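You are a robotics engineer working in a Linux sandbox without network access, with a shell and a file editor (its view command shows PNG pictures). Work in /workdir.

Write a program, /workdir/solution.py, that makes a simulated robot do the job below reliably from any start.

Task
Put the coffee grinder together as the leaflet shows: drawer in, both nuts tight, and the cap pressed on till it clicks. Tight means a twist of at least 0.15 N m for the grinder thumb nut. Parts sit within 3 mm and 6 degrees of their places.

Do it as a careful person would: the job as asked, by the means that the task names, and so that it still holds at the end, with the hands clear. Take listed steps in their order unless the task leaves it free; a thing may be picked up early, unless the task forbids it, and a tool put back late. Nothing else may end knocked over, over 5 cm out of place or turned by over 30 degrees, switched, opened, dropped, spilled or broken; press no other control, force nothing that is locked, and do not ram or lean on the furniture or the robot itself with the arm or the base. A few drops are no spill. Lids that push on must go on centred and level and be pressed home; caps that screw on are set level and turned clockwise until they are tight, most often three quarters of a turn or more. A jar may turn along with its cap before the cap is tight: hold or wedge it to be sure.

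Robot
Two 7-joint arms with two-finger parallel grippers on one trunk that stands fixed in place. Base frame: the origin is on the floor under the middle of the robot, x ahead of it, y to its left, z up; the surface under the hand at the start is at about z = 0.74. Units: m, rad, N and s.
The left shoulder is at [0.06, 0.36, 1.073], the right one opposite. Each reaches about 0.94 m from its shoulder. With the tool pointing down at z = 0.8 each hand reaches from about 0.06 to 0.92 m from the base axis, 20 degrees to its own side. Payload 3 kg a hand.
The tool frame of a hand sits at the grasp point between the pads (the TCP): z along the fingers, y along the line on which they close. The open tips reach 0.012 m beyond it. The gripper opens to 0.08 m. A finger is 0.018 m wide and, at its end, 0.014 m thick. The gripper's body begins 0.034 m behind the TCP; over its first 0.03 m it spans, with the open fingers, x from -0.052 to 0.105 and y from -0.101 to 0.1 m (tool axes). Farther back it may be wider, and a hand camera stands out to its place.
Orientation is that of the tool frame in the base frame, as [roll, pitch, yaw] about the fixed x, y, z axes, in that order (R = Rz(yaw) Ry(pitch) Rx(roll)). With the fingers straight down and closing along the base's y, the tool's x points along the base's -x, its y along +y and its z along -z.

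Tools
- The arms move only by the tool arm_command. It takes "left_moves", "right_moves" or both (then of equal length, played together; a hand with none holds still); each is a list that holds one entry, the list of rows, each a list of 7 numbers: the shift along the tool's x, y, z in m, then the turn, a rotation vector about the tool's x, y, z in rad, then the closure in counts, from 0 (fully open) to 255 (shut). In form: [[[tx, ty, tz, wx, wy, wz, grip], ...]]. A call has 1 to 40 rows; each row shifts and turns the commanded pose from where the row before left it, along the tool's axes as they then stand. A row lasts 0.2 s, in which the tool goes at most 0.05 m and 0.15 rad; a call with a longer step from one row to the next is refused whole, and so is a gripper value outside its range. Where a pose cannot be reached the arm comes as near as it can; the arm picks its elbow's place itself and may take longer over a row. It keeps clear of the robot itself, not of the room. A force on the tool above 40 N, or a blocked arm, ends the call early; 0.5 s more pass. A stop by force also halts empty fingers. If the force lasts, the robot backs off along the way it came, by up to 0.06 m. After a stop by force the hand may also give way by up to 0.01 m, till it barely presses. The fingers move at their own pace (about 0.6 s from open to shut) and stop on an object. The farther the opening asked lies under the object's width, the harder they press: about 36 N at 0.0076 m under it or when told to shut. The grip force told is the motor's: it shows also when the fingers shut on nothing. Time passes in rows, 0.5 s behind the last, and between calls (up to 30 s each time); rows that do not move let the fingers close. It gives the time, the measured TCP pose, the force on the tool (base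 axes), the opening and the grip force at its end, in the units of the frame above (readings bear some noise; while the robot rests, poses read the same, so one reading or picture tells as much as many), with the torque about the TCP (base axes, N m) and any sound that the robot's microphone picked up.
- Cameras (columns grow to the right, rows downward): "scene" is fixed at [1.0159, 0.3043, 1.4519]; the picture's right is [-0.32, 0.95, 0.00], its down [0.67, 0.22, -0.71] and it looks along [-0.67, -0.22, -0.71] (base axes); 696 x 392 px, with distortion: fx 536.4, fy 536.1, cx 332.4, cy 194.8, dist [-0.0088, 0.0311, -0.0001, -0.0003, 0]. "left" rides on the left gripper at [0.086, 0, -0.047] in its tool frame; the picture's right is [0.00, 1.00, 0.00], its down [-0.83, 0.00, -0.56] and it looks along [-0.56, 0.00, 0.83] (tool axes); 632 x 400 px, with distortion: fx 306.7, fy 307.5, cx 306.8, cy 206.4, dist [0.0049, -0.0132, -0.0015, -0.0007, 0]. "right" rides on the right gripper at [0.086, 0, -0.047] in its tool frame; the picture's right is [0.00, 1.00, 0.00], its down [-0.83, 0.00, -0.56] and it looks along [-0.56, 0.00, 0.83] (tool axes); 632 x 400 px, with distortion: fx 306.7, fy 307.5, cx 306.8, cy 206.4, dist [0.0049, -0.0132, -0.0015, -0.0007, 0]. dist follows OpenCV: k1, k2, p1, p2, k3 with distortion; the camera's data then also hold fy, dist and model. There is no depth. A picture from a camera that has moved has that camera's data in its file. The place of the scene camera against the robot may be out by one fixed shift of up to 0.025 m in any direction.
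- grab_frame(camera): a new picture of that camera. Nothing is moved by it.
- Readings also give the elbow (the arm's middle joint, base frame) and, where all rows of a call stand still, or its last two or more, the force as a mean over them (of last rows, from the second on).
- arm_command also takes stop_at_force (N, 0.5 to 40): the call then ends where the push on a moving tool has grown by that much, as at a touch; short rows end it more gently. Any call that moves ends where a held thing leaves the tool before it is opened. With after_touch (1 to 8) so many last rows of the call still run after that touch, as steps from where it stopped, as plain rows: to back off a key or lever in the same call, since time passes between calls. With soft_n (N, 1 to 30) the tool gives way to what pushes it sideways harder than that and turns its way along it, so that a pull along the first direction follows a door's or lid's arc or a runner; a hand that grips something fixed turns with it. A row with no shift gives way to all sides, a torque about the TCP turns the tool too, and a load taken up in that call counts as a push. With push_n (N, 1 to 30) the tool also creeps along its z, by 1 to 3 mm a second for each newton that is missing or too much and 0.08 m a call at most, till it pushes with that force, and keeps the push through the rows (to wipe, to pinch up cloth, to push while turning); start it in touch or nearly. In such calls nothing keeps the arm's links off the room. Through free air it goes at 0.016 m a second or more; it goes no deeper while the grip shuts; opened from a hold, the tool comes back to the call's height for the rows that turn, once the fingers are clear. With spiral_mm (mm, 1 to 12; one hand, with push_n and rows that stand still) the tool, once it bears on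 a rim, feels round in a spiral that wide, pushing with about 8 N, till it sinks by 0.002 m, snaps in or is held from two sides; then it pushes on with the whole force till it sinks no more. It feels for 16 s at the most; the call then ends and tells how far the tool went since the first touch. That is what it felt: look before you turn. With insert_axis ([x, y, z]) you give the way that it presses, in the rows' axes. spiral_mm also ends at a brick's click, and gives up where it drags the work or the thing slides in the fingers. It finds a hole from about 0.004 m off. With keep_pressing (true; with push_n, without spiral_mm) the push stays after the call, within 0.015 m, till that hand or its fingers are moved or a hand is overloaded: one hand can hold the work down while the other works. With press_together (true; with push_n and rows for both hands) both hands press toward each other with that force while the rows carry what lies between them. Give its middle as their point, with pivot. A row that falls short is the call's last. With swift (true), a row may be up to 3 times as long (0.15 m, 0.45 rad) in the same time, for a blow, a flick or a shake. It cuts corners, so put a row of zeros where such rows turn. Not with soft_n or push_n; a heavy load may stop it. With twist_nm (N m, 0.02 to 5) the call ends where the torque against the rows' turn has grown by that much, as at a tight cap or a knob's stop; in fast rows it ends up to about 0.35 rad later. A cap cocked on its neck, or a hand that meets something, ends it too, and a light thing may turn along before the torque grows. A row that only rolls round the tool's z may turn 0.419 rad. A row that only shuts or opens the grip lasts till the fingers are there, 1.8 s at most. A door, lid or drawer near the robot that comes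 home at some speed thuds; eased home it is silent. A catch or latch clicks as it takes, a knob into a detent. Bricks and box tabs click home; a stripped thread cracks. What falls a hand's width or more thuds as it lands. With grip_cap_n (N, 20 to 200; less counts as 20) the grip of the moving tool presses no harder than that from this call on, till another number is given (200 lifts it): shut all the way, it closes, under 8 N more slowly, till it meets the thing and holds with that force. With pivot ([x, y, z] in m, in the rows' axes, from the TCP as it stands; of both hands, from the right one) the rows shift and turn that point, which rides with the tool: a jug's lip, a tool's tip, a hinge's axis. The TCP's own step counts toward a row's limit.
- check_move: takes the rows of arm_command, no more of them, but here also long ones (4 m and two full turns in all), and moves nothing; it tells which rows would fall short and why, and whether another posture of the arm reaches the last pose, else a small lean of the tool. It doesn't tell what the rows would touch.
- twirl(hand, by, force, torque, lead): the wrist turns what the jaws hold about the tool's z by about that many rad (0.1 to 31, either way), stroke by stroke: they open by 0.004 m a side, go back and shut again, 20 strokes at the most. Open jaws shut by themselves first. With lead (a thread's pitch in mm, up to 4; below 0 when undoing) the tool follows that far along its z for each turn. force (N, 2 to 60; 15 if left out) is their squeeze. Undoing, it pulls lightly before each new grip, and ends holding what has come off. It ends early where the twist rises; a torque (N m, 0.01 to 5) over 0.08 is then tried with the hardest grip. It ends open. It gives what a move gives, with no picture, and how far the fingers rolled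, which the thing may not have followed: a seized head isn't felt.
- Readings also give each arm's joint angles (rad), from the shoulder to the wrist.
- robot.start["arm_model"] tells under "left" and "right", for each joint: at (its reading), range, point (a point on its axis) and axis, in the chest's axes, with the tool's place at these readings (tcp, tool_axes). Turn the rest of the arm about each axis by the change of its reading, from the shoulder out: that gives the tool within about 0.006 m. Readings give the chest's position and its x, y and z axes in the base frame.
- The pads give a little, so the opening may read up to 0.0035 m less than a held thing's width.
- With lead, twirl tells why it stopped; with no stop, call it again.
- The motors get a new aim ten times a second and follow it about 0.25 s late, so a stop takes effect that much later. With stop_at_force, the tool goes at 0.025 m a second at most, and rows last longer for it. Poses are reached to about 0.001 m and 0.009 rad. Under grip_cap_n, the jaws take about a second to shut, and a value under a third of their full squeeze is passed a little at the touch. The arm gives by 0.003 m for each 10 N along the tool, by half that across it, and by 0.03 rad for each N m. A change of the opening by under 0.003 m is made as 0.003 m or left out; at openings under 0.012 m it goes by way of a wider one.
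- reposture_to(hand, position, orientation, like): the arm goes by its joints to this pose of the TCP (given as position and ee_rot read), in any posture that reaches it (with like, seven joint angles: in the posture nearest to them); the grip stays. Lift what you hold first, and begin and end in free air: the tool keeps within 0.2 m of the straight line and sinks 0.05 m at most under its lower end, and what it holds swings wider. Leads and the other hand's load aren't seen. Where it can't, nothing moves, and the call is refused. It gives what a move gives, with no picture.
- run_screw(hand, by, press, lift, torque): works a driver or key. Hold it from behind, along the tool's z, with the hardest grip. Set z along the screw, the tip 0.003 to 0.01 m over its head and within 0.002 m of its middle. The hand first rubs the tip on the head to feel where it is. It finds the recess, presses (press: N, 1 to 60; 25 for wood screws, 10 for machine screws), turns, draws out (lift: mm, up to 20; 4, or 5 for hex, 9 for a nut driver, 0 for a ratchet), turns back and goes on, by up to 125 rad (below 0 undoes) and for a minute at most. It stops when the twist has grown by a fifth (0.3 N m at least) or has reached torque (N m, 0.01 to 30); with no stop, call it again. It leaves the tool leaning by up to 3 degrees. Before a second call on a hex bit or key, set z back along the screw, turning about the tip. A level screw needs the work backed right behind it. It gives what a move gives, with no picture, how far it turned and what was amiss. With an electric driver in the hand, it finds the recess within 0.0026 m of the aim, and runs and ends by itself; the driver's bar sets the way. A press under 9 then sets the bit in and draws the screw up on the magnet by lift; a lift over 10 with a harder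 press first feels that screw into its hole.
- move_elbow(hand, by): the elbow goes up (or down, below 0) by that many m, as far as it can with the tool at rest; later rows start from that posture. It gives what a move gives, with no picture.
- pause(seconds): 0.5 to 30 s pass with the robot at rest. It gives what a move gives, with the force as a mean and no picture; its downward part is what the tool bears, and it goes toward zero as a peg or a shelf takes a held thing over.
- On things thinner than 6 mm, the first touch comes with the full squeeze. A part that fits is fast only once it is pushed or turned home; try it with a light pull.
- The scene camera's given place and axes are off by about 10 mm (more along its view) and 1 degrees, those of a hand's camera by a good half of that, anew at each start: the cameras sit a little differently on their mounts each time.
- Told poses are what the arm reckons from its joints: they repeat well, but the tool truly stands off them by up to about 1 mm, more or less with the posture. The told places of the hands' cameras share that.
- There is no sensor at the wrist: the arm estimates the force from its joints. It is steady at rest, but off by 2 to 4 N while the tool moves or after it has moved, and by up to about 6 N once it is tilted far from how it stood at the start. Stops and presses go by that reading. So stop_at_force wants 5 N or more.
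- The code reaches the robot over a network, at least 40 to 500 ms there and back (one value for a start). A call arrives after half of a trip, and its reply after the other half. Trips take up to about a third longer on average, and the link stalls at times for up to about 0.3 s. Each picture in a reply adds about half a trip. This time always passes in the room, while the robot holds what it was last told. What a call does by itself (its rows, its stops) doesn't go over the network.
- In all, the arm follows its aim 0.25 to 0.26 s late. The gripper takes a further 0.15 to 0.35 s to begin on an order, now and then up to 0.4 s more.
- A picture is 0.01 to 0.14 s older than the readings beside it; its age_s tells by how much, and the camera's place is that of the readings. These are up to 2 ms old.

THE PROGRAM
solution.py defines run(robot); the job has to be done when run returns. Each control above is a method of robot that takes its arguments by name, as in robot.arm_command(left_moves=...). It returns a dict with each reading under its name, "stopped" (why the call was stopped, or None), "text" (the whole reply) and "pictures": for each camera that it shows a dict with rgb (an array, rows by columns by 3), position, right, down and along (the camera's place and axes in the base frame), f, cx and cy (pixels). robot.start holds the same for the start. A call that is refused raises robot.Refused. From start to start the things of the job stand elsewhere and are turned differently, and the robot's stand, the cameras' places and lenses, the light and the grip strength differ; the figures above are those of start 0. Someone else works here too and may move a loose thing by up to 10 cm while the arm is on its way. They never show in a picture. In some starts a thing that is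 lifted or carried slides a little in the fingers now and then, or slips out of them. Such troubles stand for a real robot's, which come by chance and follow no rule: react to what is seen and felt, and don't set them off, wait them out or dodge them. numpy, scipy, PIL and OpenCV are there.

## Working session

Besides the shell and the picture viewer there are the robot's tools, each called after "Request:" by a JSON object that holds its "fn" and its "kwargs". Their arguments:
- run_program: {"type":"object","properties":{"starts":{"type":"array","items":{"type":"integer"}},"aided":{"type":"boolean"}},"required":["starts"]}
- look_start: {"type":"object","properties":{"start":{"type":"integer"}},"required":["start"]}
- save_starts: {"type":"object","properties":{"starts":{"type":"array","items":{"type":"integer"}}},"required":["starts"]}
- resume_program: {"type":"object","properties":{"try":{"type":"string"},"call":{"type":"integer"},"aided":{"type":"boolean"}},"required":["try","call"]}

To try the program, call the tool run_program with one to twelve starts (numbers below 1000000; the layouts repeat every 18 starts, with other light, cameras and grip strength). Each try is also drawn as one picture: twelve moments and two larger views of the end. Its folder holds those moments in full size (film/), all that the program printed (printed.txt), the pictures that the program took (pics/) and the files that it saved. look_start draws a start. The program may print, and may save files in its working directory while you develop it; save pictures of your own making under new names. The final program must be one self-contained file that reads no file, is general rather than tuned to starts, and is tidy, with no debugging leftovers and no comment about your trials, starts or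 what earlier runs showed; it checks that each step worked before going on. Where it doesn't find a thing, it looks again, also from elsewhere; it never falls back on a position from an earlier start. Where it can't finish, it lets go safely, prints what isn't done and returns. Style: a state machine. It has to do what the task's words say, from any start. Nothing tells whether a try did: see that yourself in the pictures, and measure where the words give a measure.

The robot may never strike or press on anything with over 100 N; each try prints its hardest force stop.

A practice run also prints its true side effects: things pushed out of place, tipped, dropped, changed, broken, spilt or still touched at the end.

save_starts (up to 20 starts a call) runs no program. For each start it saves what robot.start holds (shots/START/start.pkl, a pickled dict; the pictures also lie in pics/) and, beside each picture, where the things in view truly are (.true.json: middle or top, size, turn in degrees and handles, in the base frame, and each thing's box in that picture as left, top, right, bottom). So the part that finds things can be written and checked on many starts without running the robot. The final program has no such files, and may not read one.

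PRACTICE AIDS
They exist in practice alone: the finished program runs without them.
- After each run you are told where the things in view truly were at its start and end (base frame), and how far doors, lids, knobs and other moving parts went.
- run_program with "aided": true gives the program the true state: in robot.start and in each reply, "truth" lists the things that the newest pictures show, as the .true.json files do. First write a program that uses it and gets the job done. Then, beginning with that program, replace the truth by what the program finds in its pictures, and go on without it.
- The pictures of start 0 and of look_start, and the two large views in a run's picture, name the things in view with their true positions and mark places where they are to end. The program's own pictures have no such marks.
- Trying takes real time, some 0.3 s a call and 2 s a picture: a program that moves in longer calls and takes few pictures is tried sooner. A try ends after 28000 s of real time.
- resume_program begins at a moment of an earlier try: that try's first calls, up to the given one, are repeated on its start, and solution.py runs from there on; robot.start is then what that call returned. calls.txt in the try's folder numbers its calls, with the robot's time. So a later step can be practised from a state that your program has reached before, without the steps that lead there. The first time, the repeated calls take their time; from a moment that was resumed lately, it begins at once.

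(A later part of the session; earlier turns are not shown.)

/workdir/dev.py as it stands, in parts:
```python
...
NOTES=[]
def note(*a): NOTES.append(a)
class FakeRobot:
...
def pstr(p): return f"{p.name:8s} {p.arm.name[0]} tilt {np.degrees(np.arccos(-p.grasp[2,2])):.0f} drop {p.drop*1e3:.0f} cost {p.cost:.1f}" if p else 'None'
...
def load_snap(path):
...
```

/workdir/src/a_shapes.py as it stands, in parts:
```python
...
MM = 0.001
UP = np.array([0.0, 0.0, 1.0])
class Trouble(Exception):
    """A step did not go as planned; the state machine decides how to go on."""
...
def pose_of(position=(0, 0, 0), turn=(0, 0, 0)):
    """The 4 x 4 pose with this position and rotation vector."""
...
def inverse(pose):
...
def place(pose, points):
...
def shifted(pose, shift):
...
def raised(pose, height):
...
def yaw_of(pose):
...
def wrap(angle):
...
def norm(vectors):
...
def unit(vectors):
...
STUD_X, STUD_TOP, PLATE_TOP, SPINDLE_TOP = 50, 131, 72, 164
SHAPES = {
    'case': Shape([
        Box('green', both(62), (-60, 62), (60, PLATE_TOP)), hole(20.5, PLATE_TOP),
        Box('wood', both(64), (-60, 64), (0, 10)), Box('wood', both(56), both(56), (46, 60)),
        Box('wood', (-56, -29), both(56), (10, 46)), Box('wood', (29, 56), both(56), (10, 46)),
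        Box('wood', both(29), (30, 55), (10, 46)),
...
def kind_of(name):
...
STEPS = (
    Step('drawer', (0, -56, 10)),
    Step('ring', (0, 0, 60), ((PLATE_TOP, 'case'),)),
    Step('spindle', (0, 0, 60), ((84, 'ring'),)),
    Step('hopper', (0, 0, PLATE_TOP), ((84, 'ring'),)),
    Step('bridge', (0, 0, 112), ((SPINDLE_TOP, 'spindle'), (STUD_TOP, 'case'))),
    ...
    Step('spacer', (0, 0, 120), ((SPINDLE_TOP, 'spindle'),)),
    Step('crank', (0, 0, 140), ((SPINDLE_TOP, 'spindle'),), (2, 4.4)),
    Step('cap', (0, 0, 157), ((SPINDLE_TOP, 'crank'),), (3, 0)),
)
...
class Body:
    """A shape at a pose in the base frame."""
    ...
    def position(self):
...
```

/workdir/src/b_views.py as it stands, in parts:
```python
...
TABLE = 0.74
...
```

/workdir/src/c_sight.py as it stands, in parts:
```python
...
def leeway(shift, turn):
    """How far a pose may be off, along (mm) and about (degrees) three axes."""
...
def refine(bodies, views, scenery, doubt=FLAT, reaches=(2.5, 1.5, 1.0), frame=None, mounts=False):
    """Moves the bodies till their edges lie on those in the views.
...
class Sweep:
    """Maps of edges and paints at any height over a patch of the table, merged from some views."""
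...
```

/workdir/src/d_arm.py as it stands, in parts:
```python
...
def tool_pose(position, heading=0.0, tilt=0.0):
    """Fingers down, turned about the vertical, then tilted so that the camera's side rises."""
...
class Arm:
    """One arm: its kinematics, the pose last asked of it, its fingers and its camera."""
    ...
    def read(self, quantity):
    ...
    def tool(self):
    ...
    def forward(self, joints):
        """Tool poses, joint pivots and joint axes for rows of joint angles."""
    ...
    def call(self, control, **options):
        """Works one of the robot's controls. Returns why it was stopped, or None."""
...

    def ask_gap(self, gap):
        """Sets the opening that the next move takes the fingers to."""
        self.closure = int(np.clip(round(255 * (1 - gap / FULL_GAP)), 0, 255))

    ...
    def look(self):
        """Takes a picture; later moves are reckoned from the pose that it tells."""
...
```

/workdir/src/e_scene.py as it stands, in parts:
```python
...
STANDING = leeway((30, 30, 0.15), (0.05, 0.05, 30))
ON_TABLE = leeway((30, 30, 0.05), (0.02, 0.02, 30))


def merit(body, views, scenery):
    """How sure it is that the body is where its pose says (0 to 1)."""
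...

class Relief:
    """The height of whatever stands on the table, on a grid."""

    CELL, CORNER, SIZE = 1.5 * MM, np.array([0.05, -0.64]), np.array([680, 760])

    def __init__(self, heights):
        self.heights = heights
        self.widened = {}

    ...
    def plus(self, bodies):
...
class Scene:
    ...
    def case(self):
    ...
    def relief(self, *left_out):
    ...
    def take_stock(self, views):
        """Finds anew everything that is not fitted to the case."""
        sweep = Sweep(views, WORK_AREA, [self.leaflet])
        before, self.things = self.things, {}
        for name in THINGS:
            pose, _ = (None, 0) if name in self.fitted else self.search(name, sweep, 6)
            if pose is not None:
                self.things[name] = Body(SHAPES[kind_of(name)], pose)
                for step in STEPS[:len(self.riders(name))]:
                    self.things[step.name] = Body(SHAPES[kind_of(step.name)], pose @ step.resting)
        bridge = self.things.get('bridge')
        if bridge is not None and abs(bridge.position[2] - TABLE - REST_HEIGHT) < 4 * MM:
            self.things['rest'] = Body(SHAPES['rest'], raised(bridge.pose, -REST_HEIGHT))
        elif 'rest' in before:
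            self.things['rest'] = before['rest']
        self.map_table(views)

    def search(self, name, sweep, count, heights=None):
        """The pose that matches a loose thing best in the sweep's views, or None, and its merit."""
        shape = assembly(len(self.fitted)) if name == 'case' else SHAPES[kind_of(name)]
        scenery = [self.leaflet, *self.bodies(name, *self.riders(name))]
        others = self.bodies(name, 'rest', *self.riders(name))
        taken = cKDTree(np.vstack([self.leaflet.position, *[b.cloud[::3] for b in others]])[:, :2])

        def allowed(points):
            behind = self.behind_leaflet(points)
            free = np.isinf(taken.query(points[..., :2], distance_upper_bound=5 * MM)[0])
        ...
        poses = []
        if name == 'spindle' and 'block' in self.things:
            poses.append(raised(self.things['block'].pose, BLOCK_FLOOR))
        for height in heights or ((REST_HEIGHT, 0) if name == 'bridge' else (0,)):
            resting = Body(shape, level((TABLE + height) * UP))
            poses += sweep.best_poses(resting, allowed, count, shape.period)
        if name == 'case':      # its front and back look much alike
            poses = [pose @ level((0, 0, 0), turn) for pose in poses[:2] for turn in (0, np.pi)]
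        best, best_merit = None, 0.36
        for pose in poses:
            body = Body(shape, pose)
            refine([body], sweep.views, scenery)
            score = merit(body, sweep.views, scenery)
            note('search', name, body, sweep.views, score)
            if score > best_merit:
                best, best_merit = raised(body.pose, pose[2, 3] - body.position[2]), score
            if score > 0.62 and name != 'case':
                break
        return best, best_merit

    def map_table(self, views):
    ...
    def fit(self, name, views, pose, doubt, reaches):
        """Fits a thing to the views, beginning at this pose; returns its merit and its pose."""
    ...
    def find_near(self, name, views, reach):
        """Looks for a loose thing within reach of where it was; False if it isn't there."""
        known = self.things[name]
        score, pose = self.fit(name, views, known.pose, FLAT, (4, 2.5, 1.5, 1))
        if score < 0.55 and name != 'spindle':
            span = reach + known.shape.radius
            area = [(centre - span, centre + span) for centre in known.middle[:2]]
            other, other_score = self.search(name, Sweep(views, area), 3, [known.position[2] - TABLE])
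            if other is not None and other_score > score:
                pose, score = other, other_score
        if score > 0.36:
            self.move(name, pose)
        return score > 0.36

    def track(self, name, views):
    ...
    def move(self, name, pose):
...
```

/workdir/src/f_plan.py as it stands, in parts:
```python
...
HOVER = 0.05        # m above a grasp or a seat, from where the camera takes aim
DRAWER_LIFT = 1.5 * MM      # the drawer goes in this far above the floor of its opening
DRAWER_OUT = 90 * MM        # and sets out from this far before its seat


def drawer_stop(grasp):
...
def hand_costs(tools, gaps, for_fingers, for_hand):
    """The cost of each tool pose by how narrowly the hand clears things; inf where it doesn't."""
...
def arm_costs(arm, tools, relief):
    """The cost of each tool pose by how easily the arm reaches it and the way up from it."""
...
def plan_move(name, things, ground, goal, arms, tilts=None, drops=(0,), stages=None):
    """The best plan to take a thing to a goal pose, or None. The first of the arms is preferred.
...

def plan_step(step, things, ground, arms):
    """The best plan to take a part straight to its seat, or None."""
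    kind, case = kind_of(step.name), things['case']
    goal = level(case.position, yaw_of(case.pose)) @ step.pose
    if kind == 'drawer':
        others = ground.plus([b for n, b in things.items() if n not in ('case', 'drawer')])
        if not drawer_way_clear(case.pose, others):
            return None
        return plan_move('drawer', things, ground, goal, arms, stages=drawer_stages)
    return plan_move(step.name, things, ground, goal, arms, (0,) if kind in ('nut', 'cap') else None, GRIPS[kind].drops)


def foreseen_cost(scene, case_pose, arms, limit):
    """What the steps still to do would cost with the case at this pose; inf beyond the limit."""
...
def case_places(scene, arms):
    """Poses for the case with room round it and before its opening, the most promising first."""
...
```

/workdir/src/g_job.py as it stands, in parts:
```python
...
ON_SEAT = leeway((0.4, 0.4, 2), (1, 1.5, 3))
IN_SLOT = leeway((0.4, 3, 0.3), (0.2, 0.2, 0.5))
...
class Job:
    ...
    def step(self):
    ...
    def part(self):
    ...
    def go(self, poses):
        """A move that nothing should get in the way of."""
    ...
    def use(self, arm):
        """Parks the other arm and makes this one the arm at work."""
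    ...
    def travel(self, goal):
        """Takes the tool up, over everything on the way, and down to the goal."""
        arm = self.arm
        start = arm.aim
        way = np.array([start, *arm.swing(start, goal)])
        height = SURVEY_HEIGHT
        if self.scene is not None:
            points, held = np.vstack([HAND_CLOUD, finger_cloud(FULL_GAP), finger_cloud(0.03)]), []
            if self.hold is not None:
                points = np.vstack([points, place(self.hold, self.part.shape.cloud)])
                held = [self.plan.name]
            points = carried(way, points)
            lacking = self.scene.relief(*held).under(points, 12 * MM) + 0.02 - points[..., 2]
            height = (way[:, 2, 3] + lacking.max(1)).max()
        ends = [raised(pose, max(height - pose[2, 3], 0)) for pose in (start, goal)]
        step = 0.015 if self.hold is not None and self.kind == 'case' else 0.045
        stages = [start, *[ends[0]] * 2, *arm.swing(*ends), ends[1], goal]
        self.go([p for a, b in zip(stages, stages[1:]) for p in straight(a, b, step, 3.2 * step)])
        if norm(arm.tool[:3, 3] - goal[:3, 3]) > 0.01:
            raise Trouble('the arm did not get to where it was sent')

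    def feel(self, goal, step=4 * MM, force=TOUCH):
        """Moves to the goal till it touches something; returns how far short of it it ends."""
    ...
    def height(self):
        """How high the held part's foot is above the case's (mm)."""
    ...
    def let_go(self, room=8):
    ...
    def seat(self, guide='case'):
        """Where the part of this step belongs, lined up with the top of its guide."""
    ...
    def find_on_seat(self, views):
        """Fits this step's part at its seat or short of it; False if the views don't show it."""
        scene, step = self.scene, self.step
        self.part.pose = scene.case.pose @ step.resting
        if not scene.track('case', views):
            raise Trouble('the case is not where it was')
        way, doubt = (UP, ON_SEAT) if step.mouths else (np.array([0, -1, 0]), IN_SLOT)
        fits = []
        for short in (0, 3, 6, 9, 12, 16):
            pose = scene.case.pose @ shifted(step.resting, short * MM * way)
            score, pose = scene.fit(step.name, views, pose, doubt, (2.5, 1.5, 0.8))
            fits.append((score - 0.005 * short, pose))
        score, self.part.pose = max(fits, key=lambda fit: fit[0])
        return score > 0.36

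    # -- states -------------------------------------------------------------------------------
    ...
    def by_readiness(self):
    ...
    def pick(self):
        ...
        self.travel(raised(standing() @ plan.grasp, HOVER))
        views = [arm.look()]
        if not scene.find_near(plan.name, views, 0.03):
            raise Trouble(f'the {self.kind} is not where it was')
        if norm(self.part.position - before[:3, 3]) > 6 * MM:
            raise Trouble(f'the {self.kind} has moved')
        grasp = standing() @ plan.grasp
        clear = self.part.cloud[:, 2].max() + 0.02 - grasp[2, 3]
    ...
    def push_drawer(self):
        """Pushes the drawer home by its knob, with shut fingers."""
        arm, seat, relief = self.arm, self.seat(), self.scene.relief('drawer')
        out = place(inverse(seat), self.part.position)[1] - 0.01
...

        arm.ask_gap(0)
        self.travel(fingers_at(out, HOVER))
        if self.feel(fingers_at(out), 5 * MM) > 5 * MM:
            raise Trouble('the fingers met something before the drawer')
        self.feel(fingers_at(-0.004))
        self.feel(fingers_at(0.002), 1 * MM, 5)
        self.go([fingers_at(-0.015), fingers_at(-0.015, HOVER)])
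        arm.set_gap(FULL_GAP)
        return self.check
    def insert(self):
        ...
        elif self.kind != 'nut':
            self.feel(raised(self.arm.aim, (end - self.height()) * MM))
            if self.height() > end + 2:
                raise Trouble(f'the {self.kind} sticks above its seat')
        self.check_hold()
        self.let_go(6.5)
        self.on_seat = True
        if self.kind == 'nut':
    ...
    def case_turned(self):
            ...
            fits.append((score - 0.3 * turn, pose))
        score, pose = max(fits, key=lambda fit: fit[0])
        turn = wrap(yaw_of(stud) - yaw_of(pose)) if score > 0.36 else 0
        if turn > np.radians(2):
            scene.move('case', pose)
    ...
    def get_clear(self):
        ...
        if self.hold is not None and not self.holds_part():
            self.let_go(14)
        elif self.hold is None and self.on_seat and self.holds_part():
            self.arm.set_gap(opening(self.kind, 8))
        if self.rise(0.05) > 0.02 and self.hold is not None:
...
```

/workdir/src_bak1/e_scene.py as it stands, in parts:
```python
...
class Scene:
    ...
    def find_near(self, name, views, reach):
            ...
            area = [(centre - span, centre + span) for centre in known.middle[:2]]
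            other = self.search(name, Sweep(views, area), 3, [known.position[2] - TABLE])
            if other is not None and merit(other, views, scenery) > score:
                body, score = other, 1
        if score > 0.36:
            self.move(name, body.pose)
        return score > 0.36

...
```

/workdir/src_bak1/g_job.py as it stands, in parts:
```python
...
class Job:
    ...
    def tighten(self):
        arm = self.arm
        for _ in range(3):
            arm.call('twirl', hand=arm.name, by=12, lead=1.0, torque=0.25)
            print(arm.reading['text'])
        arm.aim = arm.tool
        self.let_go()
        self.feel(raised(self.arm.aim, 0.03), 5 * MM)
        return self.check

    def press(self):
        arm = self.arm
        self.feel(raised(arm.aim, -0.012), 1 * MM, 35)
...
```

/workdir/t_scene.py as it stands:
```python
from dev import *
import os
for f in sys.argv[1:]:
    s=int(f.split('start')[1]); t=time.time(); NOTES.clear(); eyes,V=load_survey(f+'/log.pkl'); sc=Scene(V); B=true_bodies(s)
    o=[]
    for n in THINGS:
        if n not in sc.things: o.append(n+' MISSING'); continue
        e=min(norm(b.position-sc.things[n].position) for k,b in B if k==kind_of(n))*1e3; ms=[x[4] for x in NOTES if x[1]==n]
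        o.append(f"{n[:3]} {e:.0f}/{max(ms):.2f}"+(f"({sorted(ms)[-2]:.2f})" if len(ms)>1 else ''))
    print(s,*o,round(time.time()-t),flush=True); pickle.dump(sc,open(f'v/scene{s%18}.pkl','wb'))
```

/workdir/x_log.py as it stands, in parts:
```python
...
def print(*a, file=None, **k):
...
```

View /workdir/v/a.png

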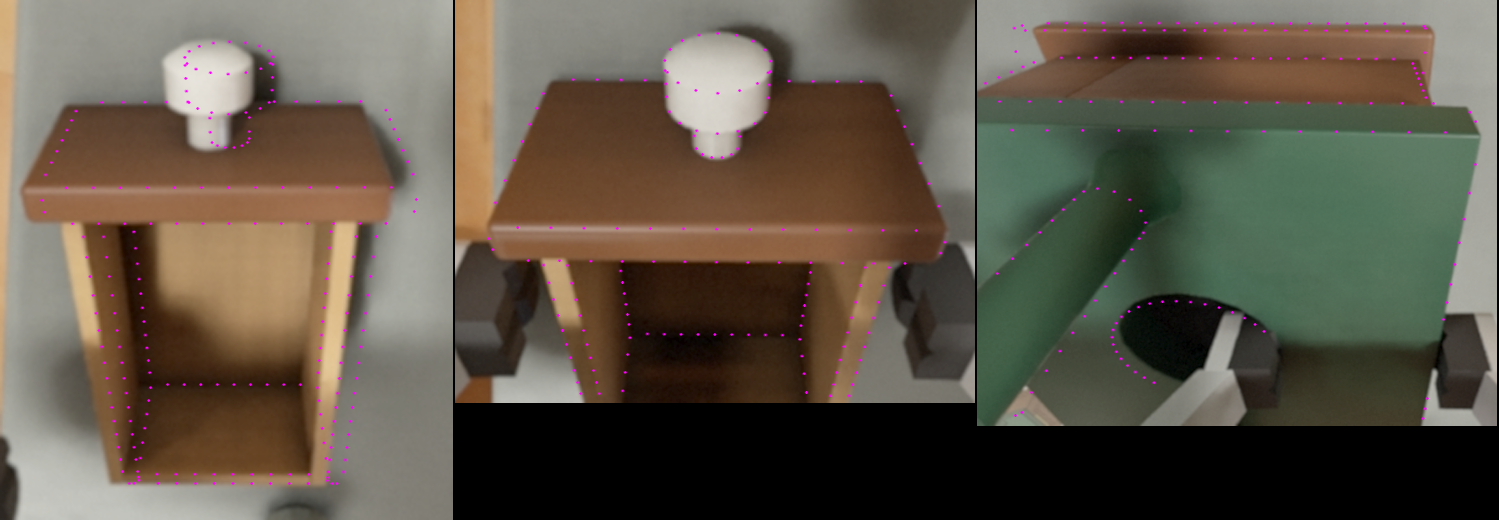

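```bash
cd /workdir && python3 - <<'P'
def sub(p,*pairs):
    s=open(p).read()
    for a,b in zip(pairs[::2],pairs[1::2]):
        assert s.count(a)==1,(p,a,s.count(a)); s=s.replace(a,b)
    open(p,'w').write(s)
open('sub.py','w').write('''def sub(p,*pairs):
    p='/workdir/src/'+p if '/' not in p else p
    s=open(p).read()
    for a,b in zip(pairs[::2],pairs[1::2]):
        assert s.count(a)==1,(p,a,s.count(a)); s=s.replace(a,b)
    open(p,'w').write(s)
''')
from sub import sub
sub('d_arm.py','''    def ask_gap(self, gap):''','''    def raise_elbow(self):
        """Brings the elbow back on top if it has wandered aside, as the plans take it to be there."""
        _, (pivots,), _ = self.forward(self.read('joint angles')[None])
        aside = (pivots[3] - self.shoulder) @ unit(np.cross(UP, pivots[4] - self.shoulder))
        if abs(aside) > 0.035:
            with contextlib.suppress(Trouble):
                self.call('move_elbow', hand=self.name, by=0.15)
            note('elbow', round(aside, 3), self.read('joint angles'), (self.tool[:3, 3] - self.aim[:3, 3]) * 1e3, self.reading['t'])

    def ask_gap(self, gap):''')
sub('a_shapes.py',"((SPINDLE_TOP, 'spindle'),), (2, 4.4)),","((SPINDLE_TOP, 'spindle'),), (1.2, 4)),",
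"((SPINDLE_TOP, 'crank'),), (3, 0)),","((SPINDLE_TOP + 1.2, 'crank'),), (1.8, 0)),")
sub('e_scene.py','''        best, best_merit = None, 0.36
        for pose in poses:
            body = Body(shape, pose)
            refine([body], sweep.views, scenery)
            score = merit(body, sweep.views, scenery)
            note('search', name, body, sweep.views, score)
            if score > best_merit:
                best, best_merit = raised(body.pose, pose[2, 3] - body.position[2]), score
            if score > 0.62 and name != 'case':
                break
        return best, best_merit
''','''        fits = [(0, None)]

        def weigh(poses):
            for pose in poses:
                if max(score for score, _ in fits) < 0.62 or name == 'case':
                    body = Body(shape, pose)
                    refine([body], sweep.views, scenery)
                    score = merit(body, sweep.views, scenery)
                    note('search', name, body, sweep.views, score)
                    fits.append((score, raised(body.pose, pose[2, 3] - body.position[2])))
            return best_of(fits)

        score, pose = weigh(poses)
        if 0.25 < score < 0.62:     # it may have settled on the wrong one of two parallel edges
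            score, pose = weigh([pose @ pose_of(side * 4 * MM * axis)
                                 for axis in np.eye(3)[:2] for side in (-1, 1)])
        return (score, pose) if score > CONVINCING else (0, None)
''',"pose, _ = (None, 0) if name in self.fitted else self.search(name, sweep, 6)","_, pose = (0, None) if name in self.fitted else self.search(name, sweep, 6)",
'"""The pose that matches a loose thing best in the sweep\'s views, or None, and its merit."""','"""The merit and the pose of the best match of a loose thing in the sweep, or 0 and None."""',
'''            other, other_score = self.search(name, Sweep(views, area), 3, [known.position[2] - TABLE])
            if other is not None and other_score > score:
                pose, score = other, other_score
        if score > 0.36:
            self.move(name, pose)
        return score > 0.36
''','''            other = self.search(name, Sweep(views, area), 3, [known.position[2] - TABLE])
            score, pose = best_of([(score, pose), other])
        if score > CONVINCING:
            self.move(name, pose)
        return score > CONVINCING
''','''        if score > 0.36:
            self.move(name, pose)
        return score > 0.36
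''','''        if score > CONVINCING:
            self.move(name, pose)
        return score > CONVINCING
''','''ON_TABLE = leeway((30, 30, 0.05), (0.02, 0.02, 30))
''','''ON_TABLE = leeway((30, 30, 0.05), (0.02, 0.02, 30))
CONVINCING = 0.36       # the least merit at which a thing counts as seen
''','''class Relief:''','''def best_of(fits):
    return max(fits, key=lambda fit: fit[0])


class Relief:''')
sub('f_plan.py','''def plan_step(step, things, ground, arms):''','''def plan_push(seat, out, relief, arms):
    """How shut fingers push the drawer in from so far out: the cost, the arm and the tool's pose
    in the drawer's frame."""
    pushes = np.array([tool_pose((0, -0.036, 0.022), *np.radians(angles))
                       for angles in ((90, 0), (270, 0), (270, 15), (270, 30), (90, -15))])
    stages = [seat @ pose_of((0, y, 0)) @ pushes for y in (-out - PUSH_ROOM, 0)]
    costs = np.array([sum(hand_costs(tools, (0,), relief, relief) + arm_costs(arm, tools, relief)
                          for tools in stages) / 2 + 0.8 * (arm is not arms[0]) for arm in arms])
    which, push = np.unravel_index(costs.argmin(), costs.shape)
    return costs.min(), arms[which], pushes[push]


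def plan_step(step, things, ground, arms):''',
'''        return plan_move('drawer', things, ground, goal, arms, stages=drawer_stages)
''','''        pushing = plan_push(goal, 0.045, others.plus([case]), arms)[0]
        if not np.isfinite(pushing):
            return None
        return plan_move('drawer', things, ground, goal, arms, stages=drawer_stages)
''','''DRAWER_OUT = 90 * MM        # and sets out from this far before its seat
''','''DRAWER_OUT = 90 * MM        # and sets out from this far before its seat
PUSH_ROOM = 10 * MM         # the fingers that push it home come down this far before its knob
''')
s=open('src/g_job.py').read()
a=s.index("        arm, seat, relief = self.arm, self.seat(), self.scene.relief('drawer')"); b=s.index("        arm.ask_gap(0)\n        self.travel(fingers_at(out, HOVER))")
sub('g_job.py',s[a:b],'''        seat = self.seat()
        out = -place(inverse(seat), self.part.position)[1]
        cost, arm, push = plan_push(seat, out, self.scene.relief('drawer'), self.by_readiness())
        if not np.isfinite(cost):
            raise Trouble('there is no room to push the drawer')

        def fingers_at(out, height=0.0):
            return seat @ pose_of((0, -out, height)) @ push

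        self.use(arm)
''','''        self.travel(fingers_at(out, HOVER))
        if self.feel(fingers_at(out), 5 * MM) > 5 * MM:''','''        self.travel(fingers_at(out + PUSH_ROOM, HOVER))
        if self.feel(fingers_at(out + PUSH_ROOM), 5 * MM) > 5 * MM:''',
'''        self.feel(fingers_at(-0.004))
        self.feel(fingers_at(0.002), 1 * MM, 5)
        self.go([fingers_at(-0.015), fingers_at(-0.015, HOVER)])
''','''        self.feel(fingers_at(4 * MM))
        self.feel(fingers_at(-2 * MM), 1 * MM, 5)
        self.go([fingers_at(0.015), fingers_at(0.015, HOVER)])
''',
'''        arm = self.arm
        start = arm.aim
        way''','''        arm = self.arm
        arm.raise_elbow()
        start = arm.aim
        way''',
'''        way, doubt = (UP, ON_SEAT) if step.mouths else (np.array([0, -1, 0]), IN_SLOT)
        fits = []
        for short in (0, 3, 6, 9, 12, 16):
            pose = scene.case.pose @ shifted(step.resting, short * MM * way)
            score, pose = scene.fit(step.name, views, pose, doubt, (2.5, 1.5, 0.8))
            fits.append((score - 0.005 * short, pose))
        score, self.part.pose = max(fits, key=lambda fit: fit[0])
        return score > 0.36
''','''        way, doubt, most = (UP, ON_SEAT, 18) if step.mouths else (np.array([0, -1, 0]), IN_SLOT, 60)
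        fits = []
        for short in range(0, most, 3):
            pose = scene.case.pose @ shifted(step.resting, short * MM * way)
            score, pose = scene.fit(step.name, views, pose, doubt, (2.5, 1.5, 0.8))
            fits.append((score - 0.005 * min(short, 15), pose))
        score, self.part.pose = best_of(fits)
        return score > CONVINCING
''','''        score, pose = max(fits, key=lambda fit: fit[0])
        turn = wrap(yaw_of(stud) - yaw_of(pose)) if score > 0.36 else 0
''','''        score, pose = best_of(fits)
        turn = wrap(yaw_of(stud) - yaw_of(pose)) if score > CONVINCING else 0
''','''        views = [arm.look()]
        if not scene.find_near(plan.name, views, 0.03):
            raise Trouble(f'the {self.kind} is not where it was')
        if norm(self.part.position - before[:3, 3]) > 6 * MM:
            raise Trouble(f'the {self.kind} has moved')
''','''        for _ in range(3):
            views, last = [arm.look()], self.part.position
            if not scene.find_near(plan.name, views, 0.03):
                raise Trouble(f'the {self.kind} is not where it was')
            note('shift', (self.part.position - last) * 1e3)
            if norm(self.part.position - before[:3, 3]) > 7 * MM:
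                raise Trouble(f'the {self.kind} has moved')
            if norm(self.part.position - last) < 2 * MM:
                break
''','''            self.feel(raised(self.arm.aim, (end - self.height()) * MM))
            if self.height() > end + 2:
                raise Trouble(f'the {self.kind} sticks above its seat')
''','''            self.feel(raised(self.arm.aim, (end - self.height()) * MM))
            if self.height() > end + 2:
                raise Trouble(f'the {self.kind} sticks above its seat')
        if self.kind == 'bridge':   # its play is taken up against the way the crank tips the spindle
            self.feel(shifted(self.arm.aim, -1.6 * MM * scene.case.pose[:3, 0]), 1 * MM)
''','''            self.let_go(14)
        elif''','''            self.let_go(14)
            self.on_seat = self.goal is None and norm((self.part.pose - self.seat())[:2, 3]) < 0.1
        elif''')
P
(OMP_NUM_THREADS=1 python3 t_scene.py runs/008_start3[6-9] runs/008_start4[0-2] > v/o1.txt 2>&1 &  OMP_NUM_THREADS=1 python3 t_scene.py runs/008_start4[3-7] runs/009_start48 > v/o2.txt 2>&1; wait); cat v/o1.txt v/o2.txt
```

```text
36 cas 1/0.73(0.73) hop 1/0.64(0.63) dra 1/0.84(0.84) bri 1/0.86(0.86) blo 1/0.75(0.75) spi 1/0.71(0.69) cra 1/0.79(0.77) rin 2/0.78(0.77) cap 1/0.92(0.92) spa 1/0.73(0.73) nut 1/0.74(0.74) nut 1/0.76(0.75) 65
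37 cas 1/0.72(0.69) hop 1/0.65(0.64) dra 2/0.86(0.86) bri 1/0.79(0.77) blo 1/0.71(0.70) spi 1/0.72(0.71) cra 1/0.82(0.81) rin 1/0.78(0.76) cap 1/0.91(0.86) spa 1/0.74(0.71) nut 1/0.72(0.69) nut 0/0.73(0.70) 66
38 cas 1/0.71(0.70) hop 1/0.66(0.65) dra 2/0.83(0.82) bri 0/0.79(0.79) blo 1/0.70(0.69) spi 1/0.75(0.74) cra 1/0.83(0.81) rin 1/0.82(0.77) cap 1/0.92(0.89) spa 0/0.73(0.71) nut 0/0.74(0.70) nut 1/0.73(0.72) 65
39 cas 1/0.76(0.75) hop 2/0.67(0.66) dra 1/0.84(0.83) bri 1/0.86(0.83) blo 1/0.72(0.72) spi 1/0.79(0.77) cra 1/0.86(0.85) rin 1/0.80(0.78) cap 2/0.91(0.88) spa 1/0.77(0.77) nut 1/0.80(0.77) nut 1/0.83(0.82) 65
40 cas 1/0.78(0.78) hop 1/0.64(0.63) dra 0/0.84(0.83) bri 1/0.80(0.79) blo 1/0.70(0.69) spi 2/0.79(0.77) cra 0/0.84(0.84) rin 0/0.77(0.77) cap 0/0.93(0.91) spa 1/0.71(0.71) nut 0/0.80(0.77) nut 1/0.80(0.77) 64
41 cas 1/0.75(0.75) hop 3/0.66(0.64) dra 2/0.87(0.86) bri 2/0.85(0.85) blo 2/0.70(0.70) spi 2/0.73(0.68) cra 2/0.82(0.81) rin 2/0.77(0.76) cap 1/0.94(0.89) spa 1/0.77(0.75) nut 1/0.75(0.74) nut 2/0.69(0.57) 66
42 cas 0/0.79(0.79) hop 1/0.67(0.65) dra 2/0.86(0.84) bri 1/0.81(0.81) blo 1/0.75(0.74) spi 1/0.73(0.73) cra 1/0.83(0.83) rin 0/0.79(0.78) cap 1/0.91(0.88) spa 1/0.67(0.67) nut 0/0.77(0.77) nut 1/0.83(0.81) 64
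43 cas 1/0.69(0.68) hop 1/0.60(0.60) dra 1/0.84(0.84) bri 0/0.84(0.83) blo 1/0.73(0.73) spi 1/0.70(0.70) cra 2/0.74(0.73) rin 0/0.75(0.74) cap 0/0.90(0.89) spa 1/0.75(0.74) nut 1/0.74(0.72) nut 1/0.75(0.74) 67
44 cas 2/0.72(0.72) hop 2/0.66(0.65) dra 3/0.87(0.87) bri 2/0.84(0.83) blo 2/0.71(0.70) spi 2/0.78(0.77) cra 2/0.85(0.83) rin 3/0.82(0.80) cap 2/0.92(0.91) spa 2/0.70(0.70) nut 2/0.82(0.79) nut 2/0.84(0.82) 65
45 cas 2/0.73(0.72) hop 2/0.56(0.55) dra 1/0.82(0.82) bri 2/0.80(0.78) blo 2/0.71(0.70) spi 2/0.71(0.70) cra 2/0.71(0.71) rin 1/0.72(0.71) cap 2/0.87(0.85) spa 2/0.61(0.59) nut 1/0.65(0.64) nut 2/0.62(0.62) 69
46 cas 2/0.78(0.78) hop 2/0.66(0.65) dra 1/0.86(0.86) bri 1/0.77(0.76) blo 2/0.74(0.74) spi 1/0.70(0.63) cra 1/0.80(0.77) rin 1/0.76(0.76) cap 1/0.90(0.82) spa 1/0.75(0.71) nut 1/0.72(0.69) nut 1/0.76(0.71) 67
47 cas 1/0.72(0.71) hop 1/0.58(0.56) dra 2/0.80(0.59) bri 1/0.82(0.81) blo 1/0.67(0.67) spi 1/0.73(0.66) cra 2/0.78(0.70) rin 1/0.74(0.72) cap 1/0.87(0.50) spa 1/0.70(0.53) nut 1/0.70(0.58) nut 2/0.74(0.55) 70
48 cas 1/0.73(0.71) hop 1/0.61(0.60) dra 2/0.75(0.71) bri 1/0.74(0.72) blo 1/0.67(0.67) spi 1/0.76(0.73) cra 1/0.70(0.69) rin 1/0.75(0.72) cap 1/0.86(0.81) spa 0/0.55(0.52) nut 1/0.69(0.67) nut 0/0.72(0.71) 91
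```

```bash
cd /workdir && python3 - <<'P'
from dev import *
for s in (49,50,51):
    sc,_,_=load_snap(f'runs/017_start{s}/snaps/026_choose.pkl'); pickle.dump(sc,open(f'v/scene{s%18}.pkl','wb'))
P
(OMP_NUM_THREADS=1 timeout 560 python3 t_plan.py v/p1.png 0 1 2 3 4 5 6 7 > v/o1.txt 2>&1 &  OMP_NUM_THREADS=1 timeout 560 python3 t_plan.py v/p2.png 8 9 10 11 12 13 14 15 > v/o2.txt 2>&1; wait); cat v/o1.txt v/o2.txt | grep -v "yaw err"
```

```text
0 stay inf dra:None | [20.1] 6
   -> [ 0.51 -0.04] 180 case     l tilt 0 drop 0 cost 0.1 dra:l-0,0/0=0.6 rin:l-0,0/0=0.5 spi:l-0,0/0=0.0 hop:l42,0/8=4.1 bri:l18,-7/8=3.3 nut:l-0,0/0=1.0 nut:l-0,0/0=0.9 spa:l30,0/0=1.7 cra:l-0,0/0=1.3 cap:l-0,0/0=1.6
1 stay inf dra:None | [inf, 23.8] 6
   -> [ 0.57 -0.04] -92 case     l tilt 0 drop 0 cost 0.1 dra:l-0,0/0=1.4 rin:l-0,0/0=1.2 spi:l-0,0/0=0.3 hop:l36,0/4=4.0 bri:l18,13/8=6.1 nut:l-0,0/0=0.8 nut:l-0,0/0=0.8 spa:l-0,0/0=1.2 cra:l-0,0/0=1.3 cap:l-0,0/0=1.6
2 stay inf dra:None | [inf, inf, inf, inf, inf, inf, inf, inf, 27.1, 26.3, inf] 12
   -> [0.73 0.19] -94 case     l tilt 0 drop 0 cost 0.1 dra:l-0,0/0=1.5 rin:l15,0/0=2.4 spi:l-0,0/0=0.0 hop:l36,0/8=4.1 bri:l18,13/8=6.4 nut:l-0,0/0=1.0 nut:l-0,0/0=0.4 spa:l42,0/0=2.0 cra:l20,0/0=1.7 cap:l-0,0/0=1.8
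3 stay inf dra:None | [inf, inf, inf, inf, inf, inf, inf, inf, inf] 2
4 stay 16.7 dra:l-0,0/0=0.6 rin:l-0,0/0=0.4 spi:l-0,0/0=0.0 hop:l36,0/4=3.7 bri:l18,7/8=5.4 nut:l-0,0/0=0.8 nut:l-0,0/0=0.9 spa:l30,0/0=1.7 cra:l-0,0/0=1.3 cap:l-0,0/0=1.8 | [] 5
5 stay inf dra:None | [33.6, inf, inf, inf, inf, 21.6] 16
   -> [ 0.52 -0.11] 177 case     l tilt 0 drop 0 cost 0.1 dra:l-0,0/0=0.6 rin:l-0,0/0=1.1 spi:l-0,0/0=0.0 hop:l42,0/8=4.1 bri:l18,7/8=5.0 nut:l-0,0/0=0.4 nut:r-0,0/0=1.2 spa:l-0,0/0=1.2 cra:l-0,0/0=1.5 cap:l-0,0/0=1.2
6 stay 35.5 dra:l-0,0/0=1.4 rin:l-0,0/0=0.8 spi:l15,0/0=0.3 hop:r42,0/8=4.9 bri:None nut:l-0,0/0=0.4 nut:None spa:l-0,0/0=1.2 cra:l-0,0/0=1.3 cap:l-0,0/0=1.2 | [inf, inf, inf, inf, inf, inf] 23
7 stay inf dra:None | [43.2, 34.2, inf] 11
   -> [ 0.54 -0.09] 158 case     l tilt 0 drop 0 cost 0.1 dra:l15,0/0=4.2 rin:l-0,0/0=1.1 spi:l-0,0/0=0.2 hop:l36,0/4=3.8 bri:l18,7/8=3.2 nut:l-0,0/0=0.4 nut:None spa:l15,0/0=1.5 cra:l-0,0/0=1.3 cap:l-0,0/0=1.4
8 stay inf dra:None | [29.2, 28.9, inf, 24.5, inf, inf] 25
   -> [ 0.55 -0.  ] 172 case     l tilt 0 drop 0 cost 0.1 dra:l-0,0/0=1.9 rin:r-0,0/0=1.2 spi:l-0,0/0=0.0 hop:l36,0/4=3.8 bri:l-0,19/8=6.9 nut:l-0,0/0=0.5 nut:l-0,0/0=0.7 spa:l-0,0/0=1.3 cra:r-0,0/0=2.1 cap:l-0,0/0=1.2
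9 stay 31.0 dra:l15,0/0=3.3 rin:l-0,0/0=1.0 spi:l15,0/0=0.3 hop:l42,0/8=4.6 bri:l18,13/8=3.9 nut:l-0,0/0=0.5 nut:r-0,0/0=2.5 spa:l-0,0/0=1.2 cra:None cap:l-0,0/0=1.7 | [inf, inf, inf, inf, inf, inf] 16
10 stay inf dra:None | [inf, 36.5] 7
   -> [ 0.72 -0.09] -162 case     r tilt 0 drop 0 cost 1.0 dra:l-0,0/0=0.7 rin:r-0,0/0=1.2 spi:l15,0/0=0.5 hop:r36,0/8=4.9 bri:l18,0/8=2.7 nut:None nut:l-0,0/0=0.7 spa:l42,0/0=3.2 cra:r-0,0/0=2.0 cap:r-0,0/0=2.6
11 stay inf dra:None | [inf, inf, 18.9] 6
   -> [0.53 0.03] 101 case     l tilt 0 drop 0 cost 0.0 dra:l-0,0/0=0.7 rin:l-0,0/0=0.9 spi:l15,0/0=0.3 hop:l42,0/8=4.2 bri:l18,0/11=2.8 nut:l-0,0/0=0.4 nut:l-0,0/0=0.5 spa:l-0,0/0=1.3 cra:l20,0/0=1.6 cap:l-0,0/0=1.2
12 stay inf dra:None | [19.9] 6
   -> [ 0.54 -0.  ] 6 case     l tilt 0 drop 0 cost 0.1 dra:l-0,0/0=1.4 rin:r-0,0/0=1.2 spi:l15,0/0=0.3 hop:l36,0/4=3.7 bri:l18,0/8=2.2 nut:l-0,0/0=0.9 nut:l-0,0/0=0.4 spa:l-0,0/0=1.2 cra:l-0,0/0=1.5 cap:l-0,0/0=1.8
13 stay 12.7 dra:l-0,0/0=1.1 rin:l-0,0/0=0.4 spi:l30,0/0=0.6 hop:l36,0/4=3.7 bri:l18,0/8=2.3 nut:l-0,0/0=0.4 nut:l-0,0/0=0.4 spa:l-0,0/0=1.2 cra:l-0,0/0=1.4 cap:l-0,0/0=1.2 | [] 6
14 stay inf dra:None | [30.0, inf, inf, 25.0, inf, inf] 25
   -> [0.72 0.1 ] -148 case     l tilt 0 drop 0 cost 0.1 dra:l-0,0/0=0.7 rin:l-0,0/0=0.6 spi:l-0,0/0=0.0 hop:l36,0/4=4.1 bri:l18,0/8=2.3 nut:l-0,0/0=1.1 nut:l-0,0/0=0.4 spa:r42,0/0=4.0 cra:l-0,0/0=2.3 cap:l-0,0/0=4.3
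15 stay inf dra:None | [inf, inf, inf, inf, 22.8, 22.1] 10
   -> [0.51 0.03] 63 case     l tilt 0 drop 0 cost 0.1 dra:l-0,0/0=1.4 rin:r-0,0/0=1.2 spi:l15,0/0=0.3 hop:l36,0/4=3.7 bri:l18,0/8=2.6 nut:l-0,0/0=1.7 nut:r-0,0/0=1.2 spa:l-0,0/0=1.4 cra:l36,0/0=2.3 cap:l-0,0/0=1.2
```

View /workdir/v/p1.png

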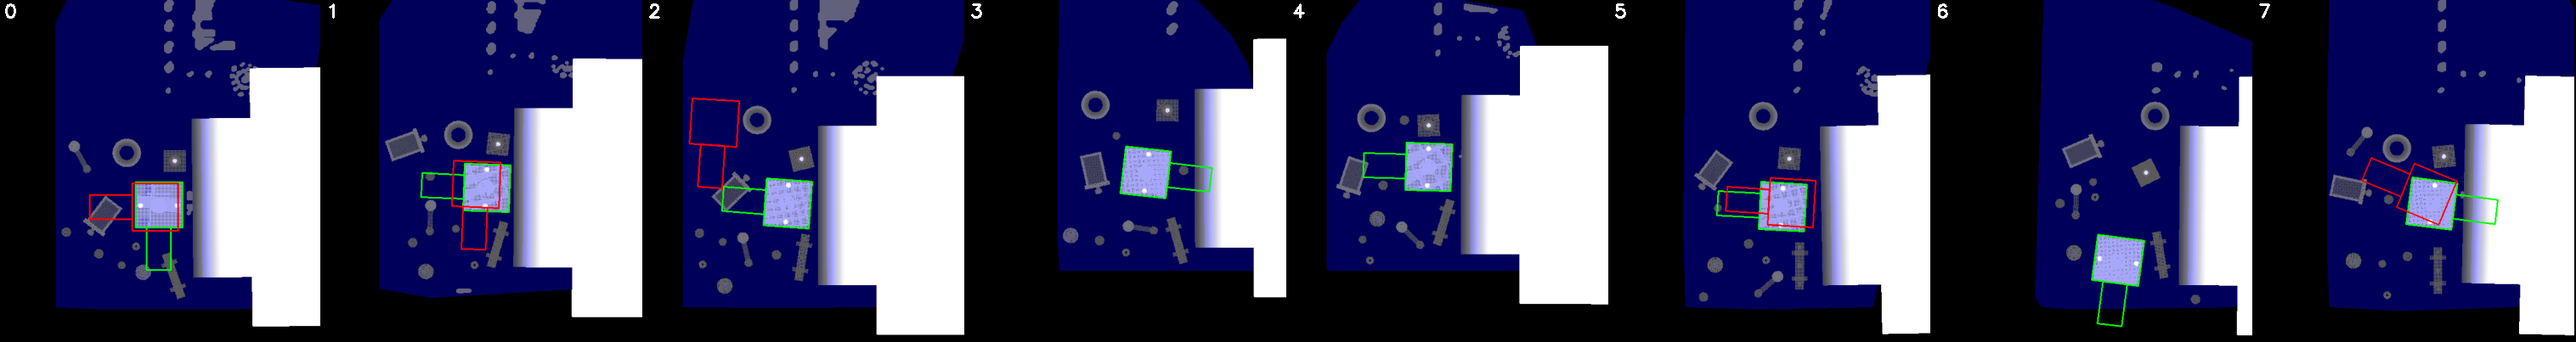

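View /workdir/v/p2.png

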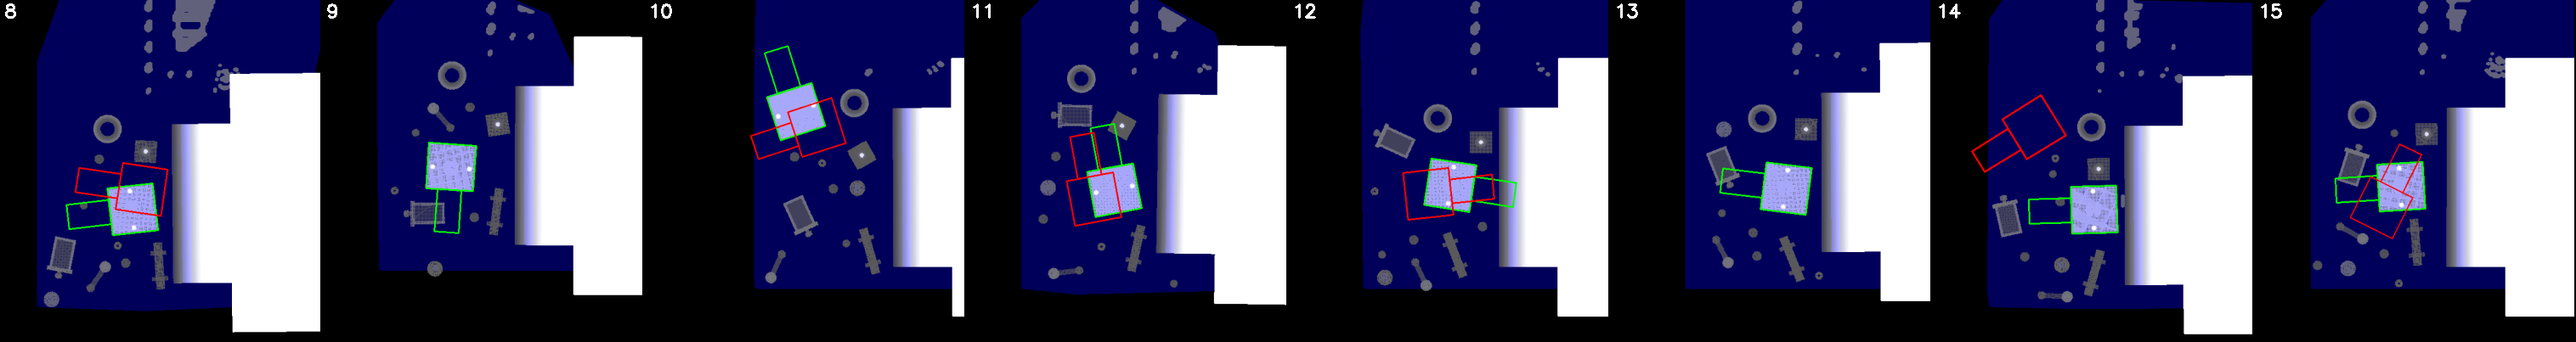

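```bash
cd /workdir && cat > t_x.py <<'P'
from dev import *
import dev,__main__
for s in (3,6,9):
    sc=pickle.load(open(f'v/scene{s}.pkl','rb'))
    for n,b in sc.things.items(): b.shape=SHAPES[kind_of(n)]
    R=FakeRobot(s); arms=[Arm(R,'left'),Arm(R,'right')]
    print(s,{n:np.round(np.r_[b.position[:2],np.degrees(yaw_of(b.pose))/1e3]*1e3).astype(int).tolist() for n,b in sc.things.items()}, 'leaflet',sc.leaflet.position)
    P=list(case_places(sc,arms)); print(len(P))
    for pose in P[:45 if s==3 else 14]:
        pl=plan_move('case',sc.things,sc.ground,pose,arms); o=''
        if pl:
            things=dict(sc.things,case=Body(SHAPES['case'],pose)); goal=pose@STEPS[0].pose; others=sc.ground.plus([b for n,b in things.items() if n!='drawer'])
            o='push %.1f'%plan_push(goal,.045,others,arms)[0]+' '+pstr(plan_move('drawer',things,sc.ground,goal,arms,stages=drawer_stages))
            if s!=3: NOTES.clear(); foreseen_cost(sc,pose,arms,np.inf); o+=' none: '+' '.join(x[1] for x in NOTES if x[2] is None)
        print('  ',pose[:2,3],round(np.degrees(yaw_of(pose))),'case',pl and round(pl.cost,1),o)
P
OMP_NUM_THREADS=1 python3 t_x.py
```

```text
3 {'case': [600, -111, -7], 'hopper': [784, 28, 0], 'drawer': [570, 24, -77], 'bridge': [415, -194, 16], 'block': [769, -168, -1], 'spindle': [769, -168, -2], 'crank': [443, -131, 80], 'ring': [429, 95, -10], 'cap': [700, -29, 0], 'spacer': [383, -55, 20], 'nut 1': [415, 17, -3], 'nut 2': [606, -212, 8], 'rest': [416, -194, 16]} leaflet [ 0.61 -0.24  0.74]
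9
   [ 0.6 -0.1] -172 case 0.1 push 0.0 None
   [ 0.59 -0.1 ] 98 case 0.1 push inf None
   [ 0.55 -0.1 ] 53 case 0.1 push inf None
   [ 0.57 -0.11] 143 case 0.1 push 0.0 None
   [ 0.55 -0.12] -157 case 0.1 push 0.0 None
   [ 0.64 -0.11] -127 case 0.1 push 0.0 None
   [ 0.55 -0.14] 98 case 0.1 push 1.1 None
   [ 0.64 -0.09] -52 case 0.1 push 0.5 None
   [ 0.66 -0.11] -172 case 0.1 push 0.0 None
6 {'case': [359, -126, -98], 'hopper': [754, -227, -9], 'drawer': [671, -61, 23], 'bridge': [376, -241, 10], 'block': [600, -202, 26], 'spindle': [600, -202, 25], 'crank': [484, -11, -1], 'ring': [382, -6, -9], 'cap': [574, -58, 11], 'spacer': [533, -64, -20], 'nut 1': [516, 32, 1], 'nut 2': [255, -337, 6], 'rest': [376, -241, 10]} leaflet [ 0.51 -0.29  0.74]
13
   [ 0.36 -0.13] -83 case 0.0 push 0.0 drawer   l tilt 0 drop 0 cost 1.4 none: bridge nut 2
   [ 0.42 -0.12] -98 case 0.0 push 0.0 drawer   l tilt 0 drop 0 cost 1.4 none: bridge nut 2
   [ 0.36 -0.12] -158 case 0.0 push 0.4 drawer   l tilt 0 drop 0 cost 2.2 none: bridge nut 2
   [ 0.35 -0.12] -38 case 0.0 push 1.2 drawer   l tilt 0 drop 0 cost 2.3 none: bridge nut 2
   [ 0.34 -0.12] 97 case 1.2 push 0.1 drawer   l tilt 0 drop 0 cost 1.4 none: bridge nut 2
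   [ 0.43 -0.1 ] -53 case 0.0 push 0.0 drawer   l tilt 0 drop 0 cost 1.4 none: nut 2
   [ 0.48 -0.15] -113 case 0.0 push 0.1 drawer   l tilt 0 drop 0 cost 1.4 none: nut 2 spacer
   [ 0.31 -0.1 ] -98 case 0.0 push 0.2 drawer   l tilt 0 drop 0 cost 1.4 none: bridge nut 2
   [ 0.43 -0.1 ] 37 case 0.1 push inf drawer   l tilt 0 drop 0 cost 1.4 none: drawer
   [ 0.4  -0.11] 82 case None 
   [ 0.31 -0.1 ] -173 case 0.0 push 0.6 drawer   r tilt 0 drop 0 cost 2.9 none: bridge nut 2
   [ 0.46 -0.12] 97 case 3.3 push inf None none: drawer
   [ 0.34 -0.09] 52 case 1.2 push 0.0 drawer   l tilt 0 drop 0 cost 1.4 none: bridge nut 2
9 {'case': [613, 29, -94], 'hopper': [864, 26, 0], 'drawer': [489, 129, -179], 'bridge': [494, -94, 173], 'block': [731, -98, 9], 'spindle': [731, -98, 29], 'crank': [722, 30, 42], 'ring': [339, 73, -7], 'cap': [708, 125, -16], 'spacer': [551, 182, 43], 'nut 1': [478, -34, 0], 'nut 2': [778, -23, 4], 'rest': [494, -94, 173]} leaflet [ 0.62 -0.15  0.74]
10
   [0.61 0.03] -94 case 0.0 push 0.1 drawer   l tilt 15 drop 0 cost 3.3 none: crank
   [0.61 0.03] 176 case 0.1 push 0.0 drawer   l tilt 15 drop 0 cost 3.9 none: crank
   [ 0.61 -0.  ] -139 case 0.1 push 0.0 drawer   l tilt 0 drop 0 cost 0.6 none: crank
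   [0.6  0.08] -94 case 0.0 push 0.2 None none: drawer
   [0.61 0.04] -4 case 0.1 push 0.2 None none: drawer
   [0.6  0.09] 176 case 0.1 push 0.0 None none: drawer
   [ 0.59 -0.02] 161 case 0.1 push 0.0 drawer   l tilt 0 drop 0 cost 0.6 none: nut 1
   [0.61 0.1 ] 11 case 0.1 push 0.0 None none: drawer
   [0.61 0.1 ] -49 case 0.0 push 0.0 None none: drawer
   [0.61 0.12] 131 case 1.0 push 0.1 None none: drawer
```

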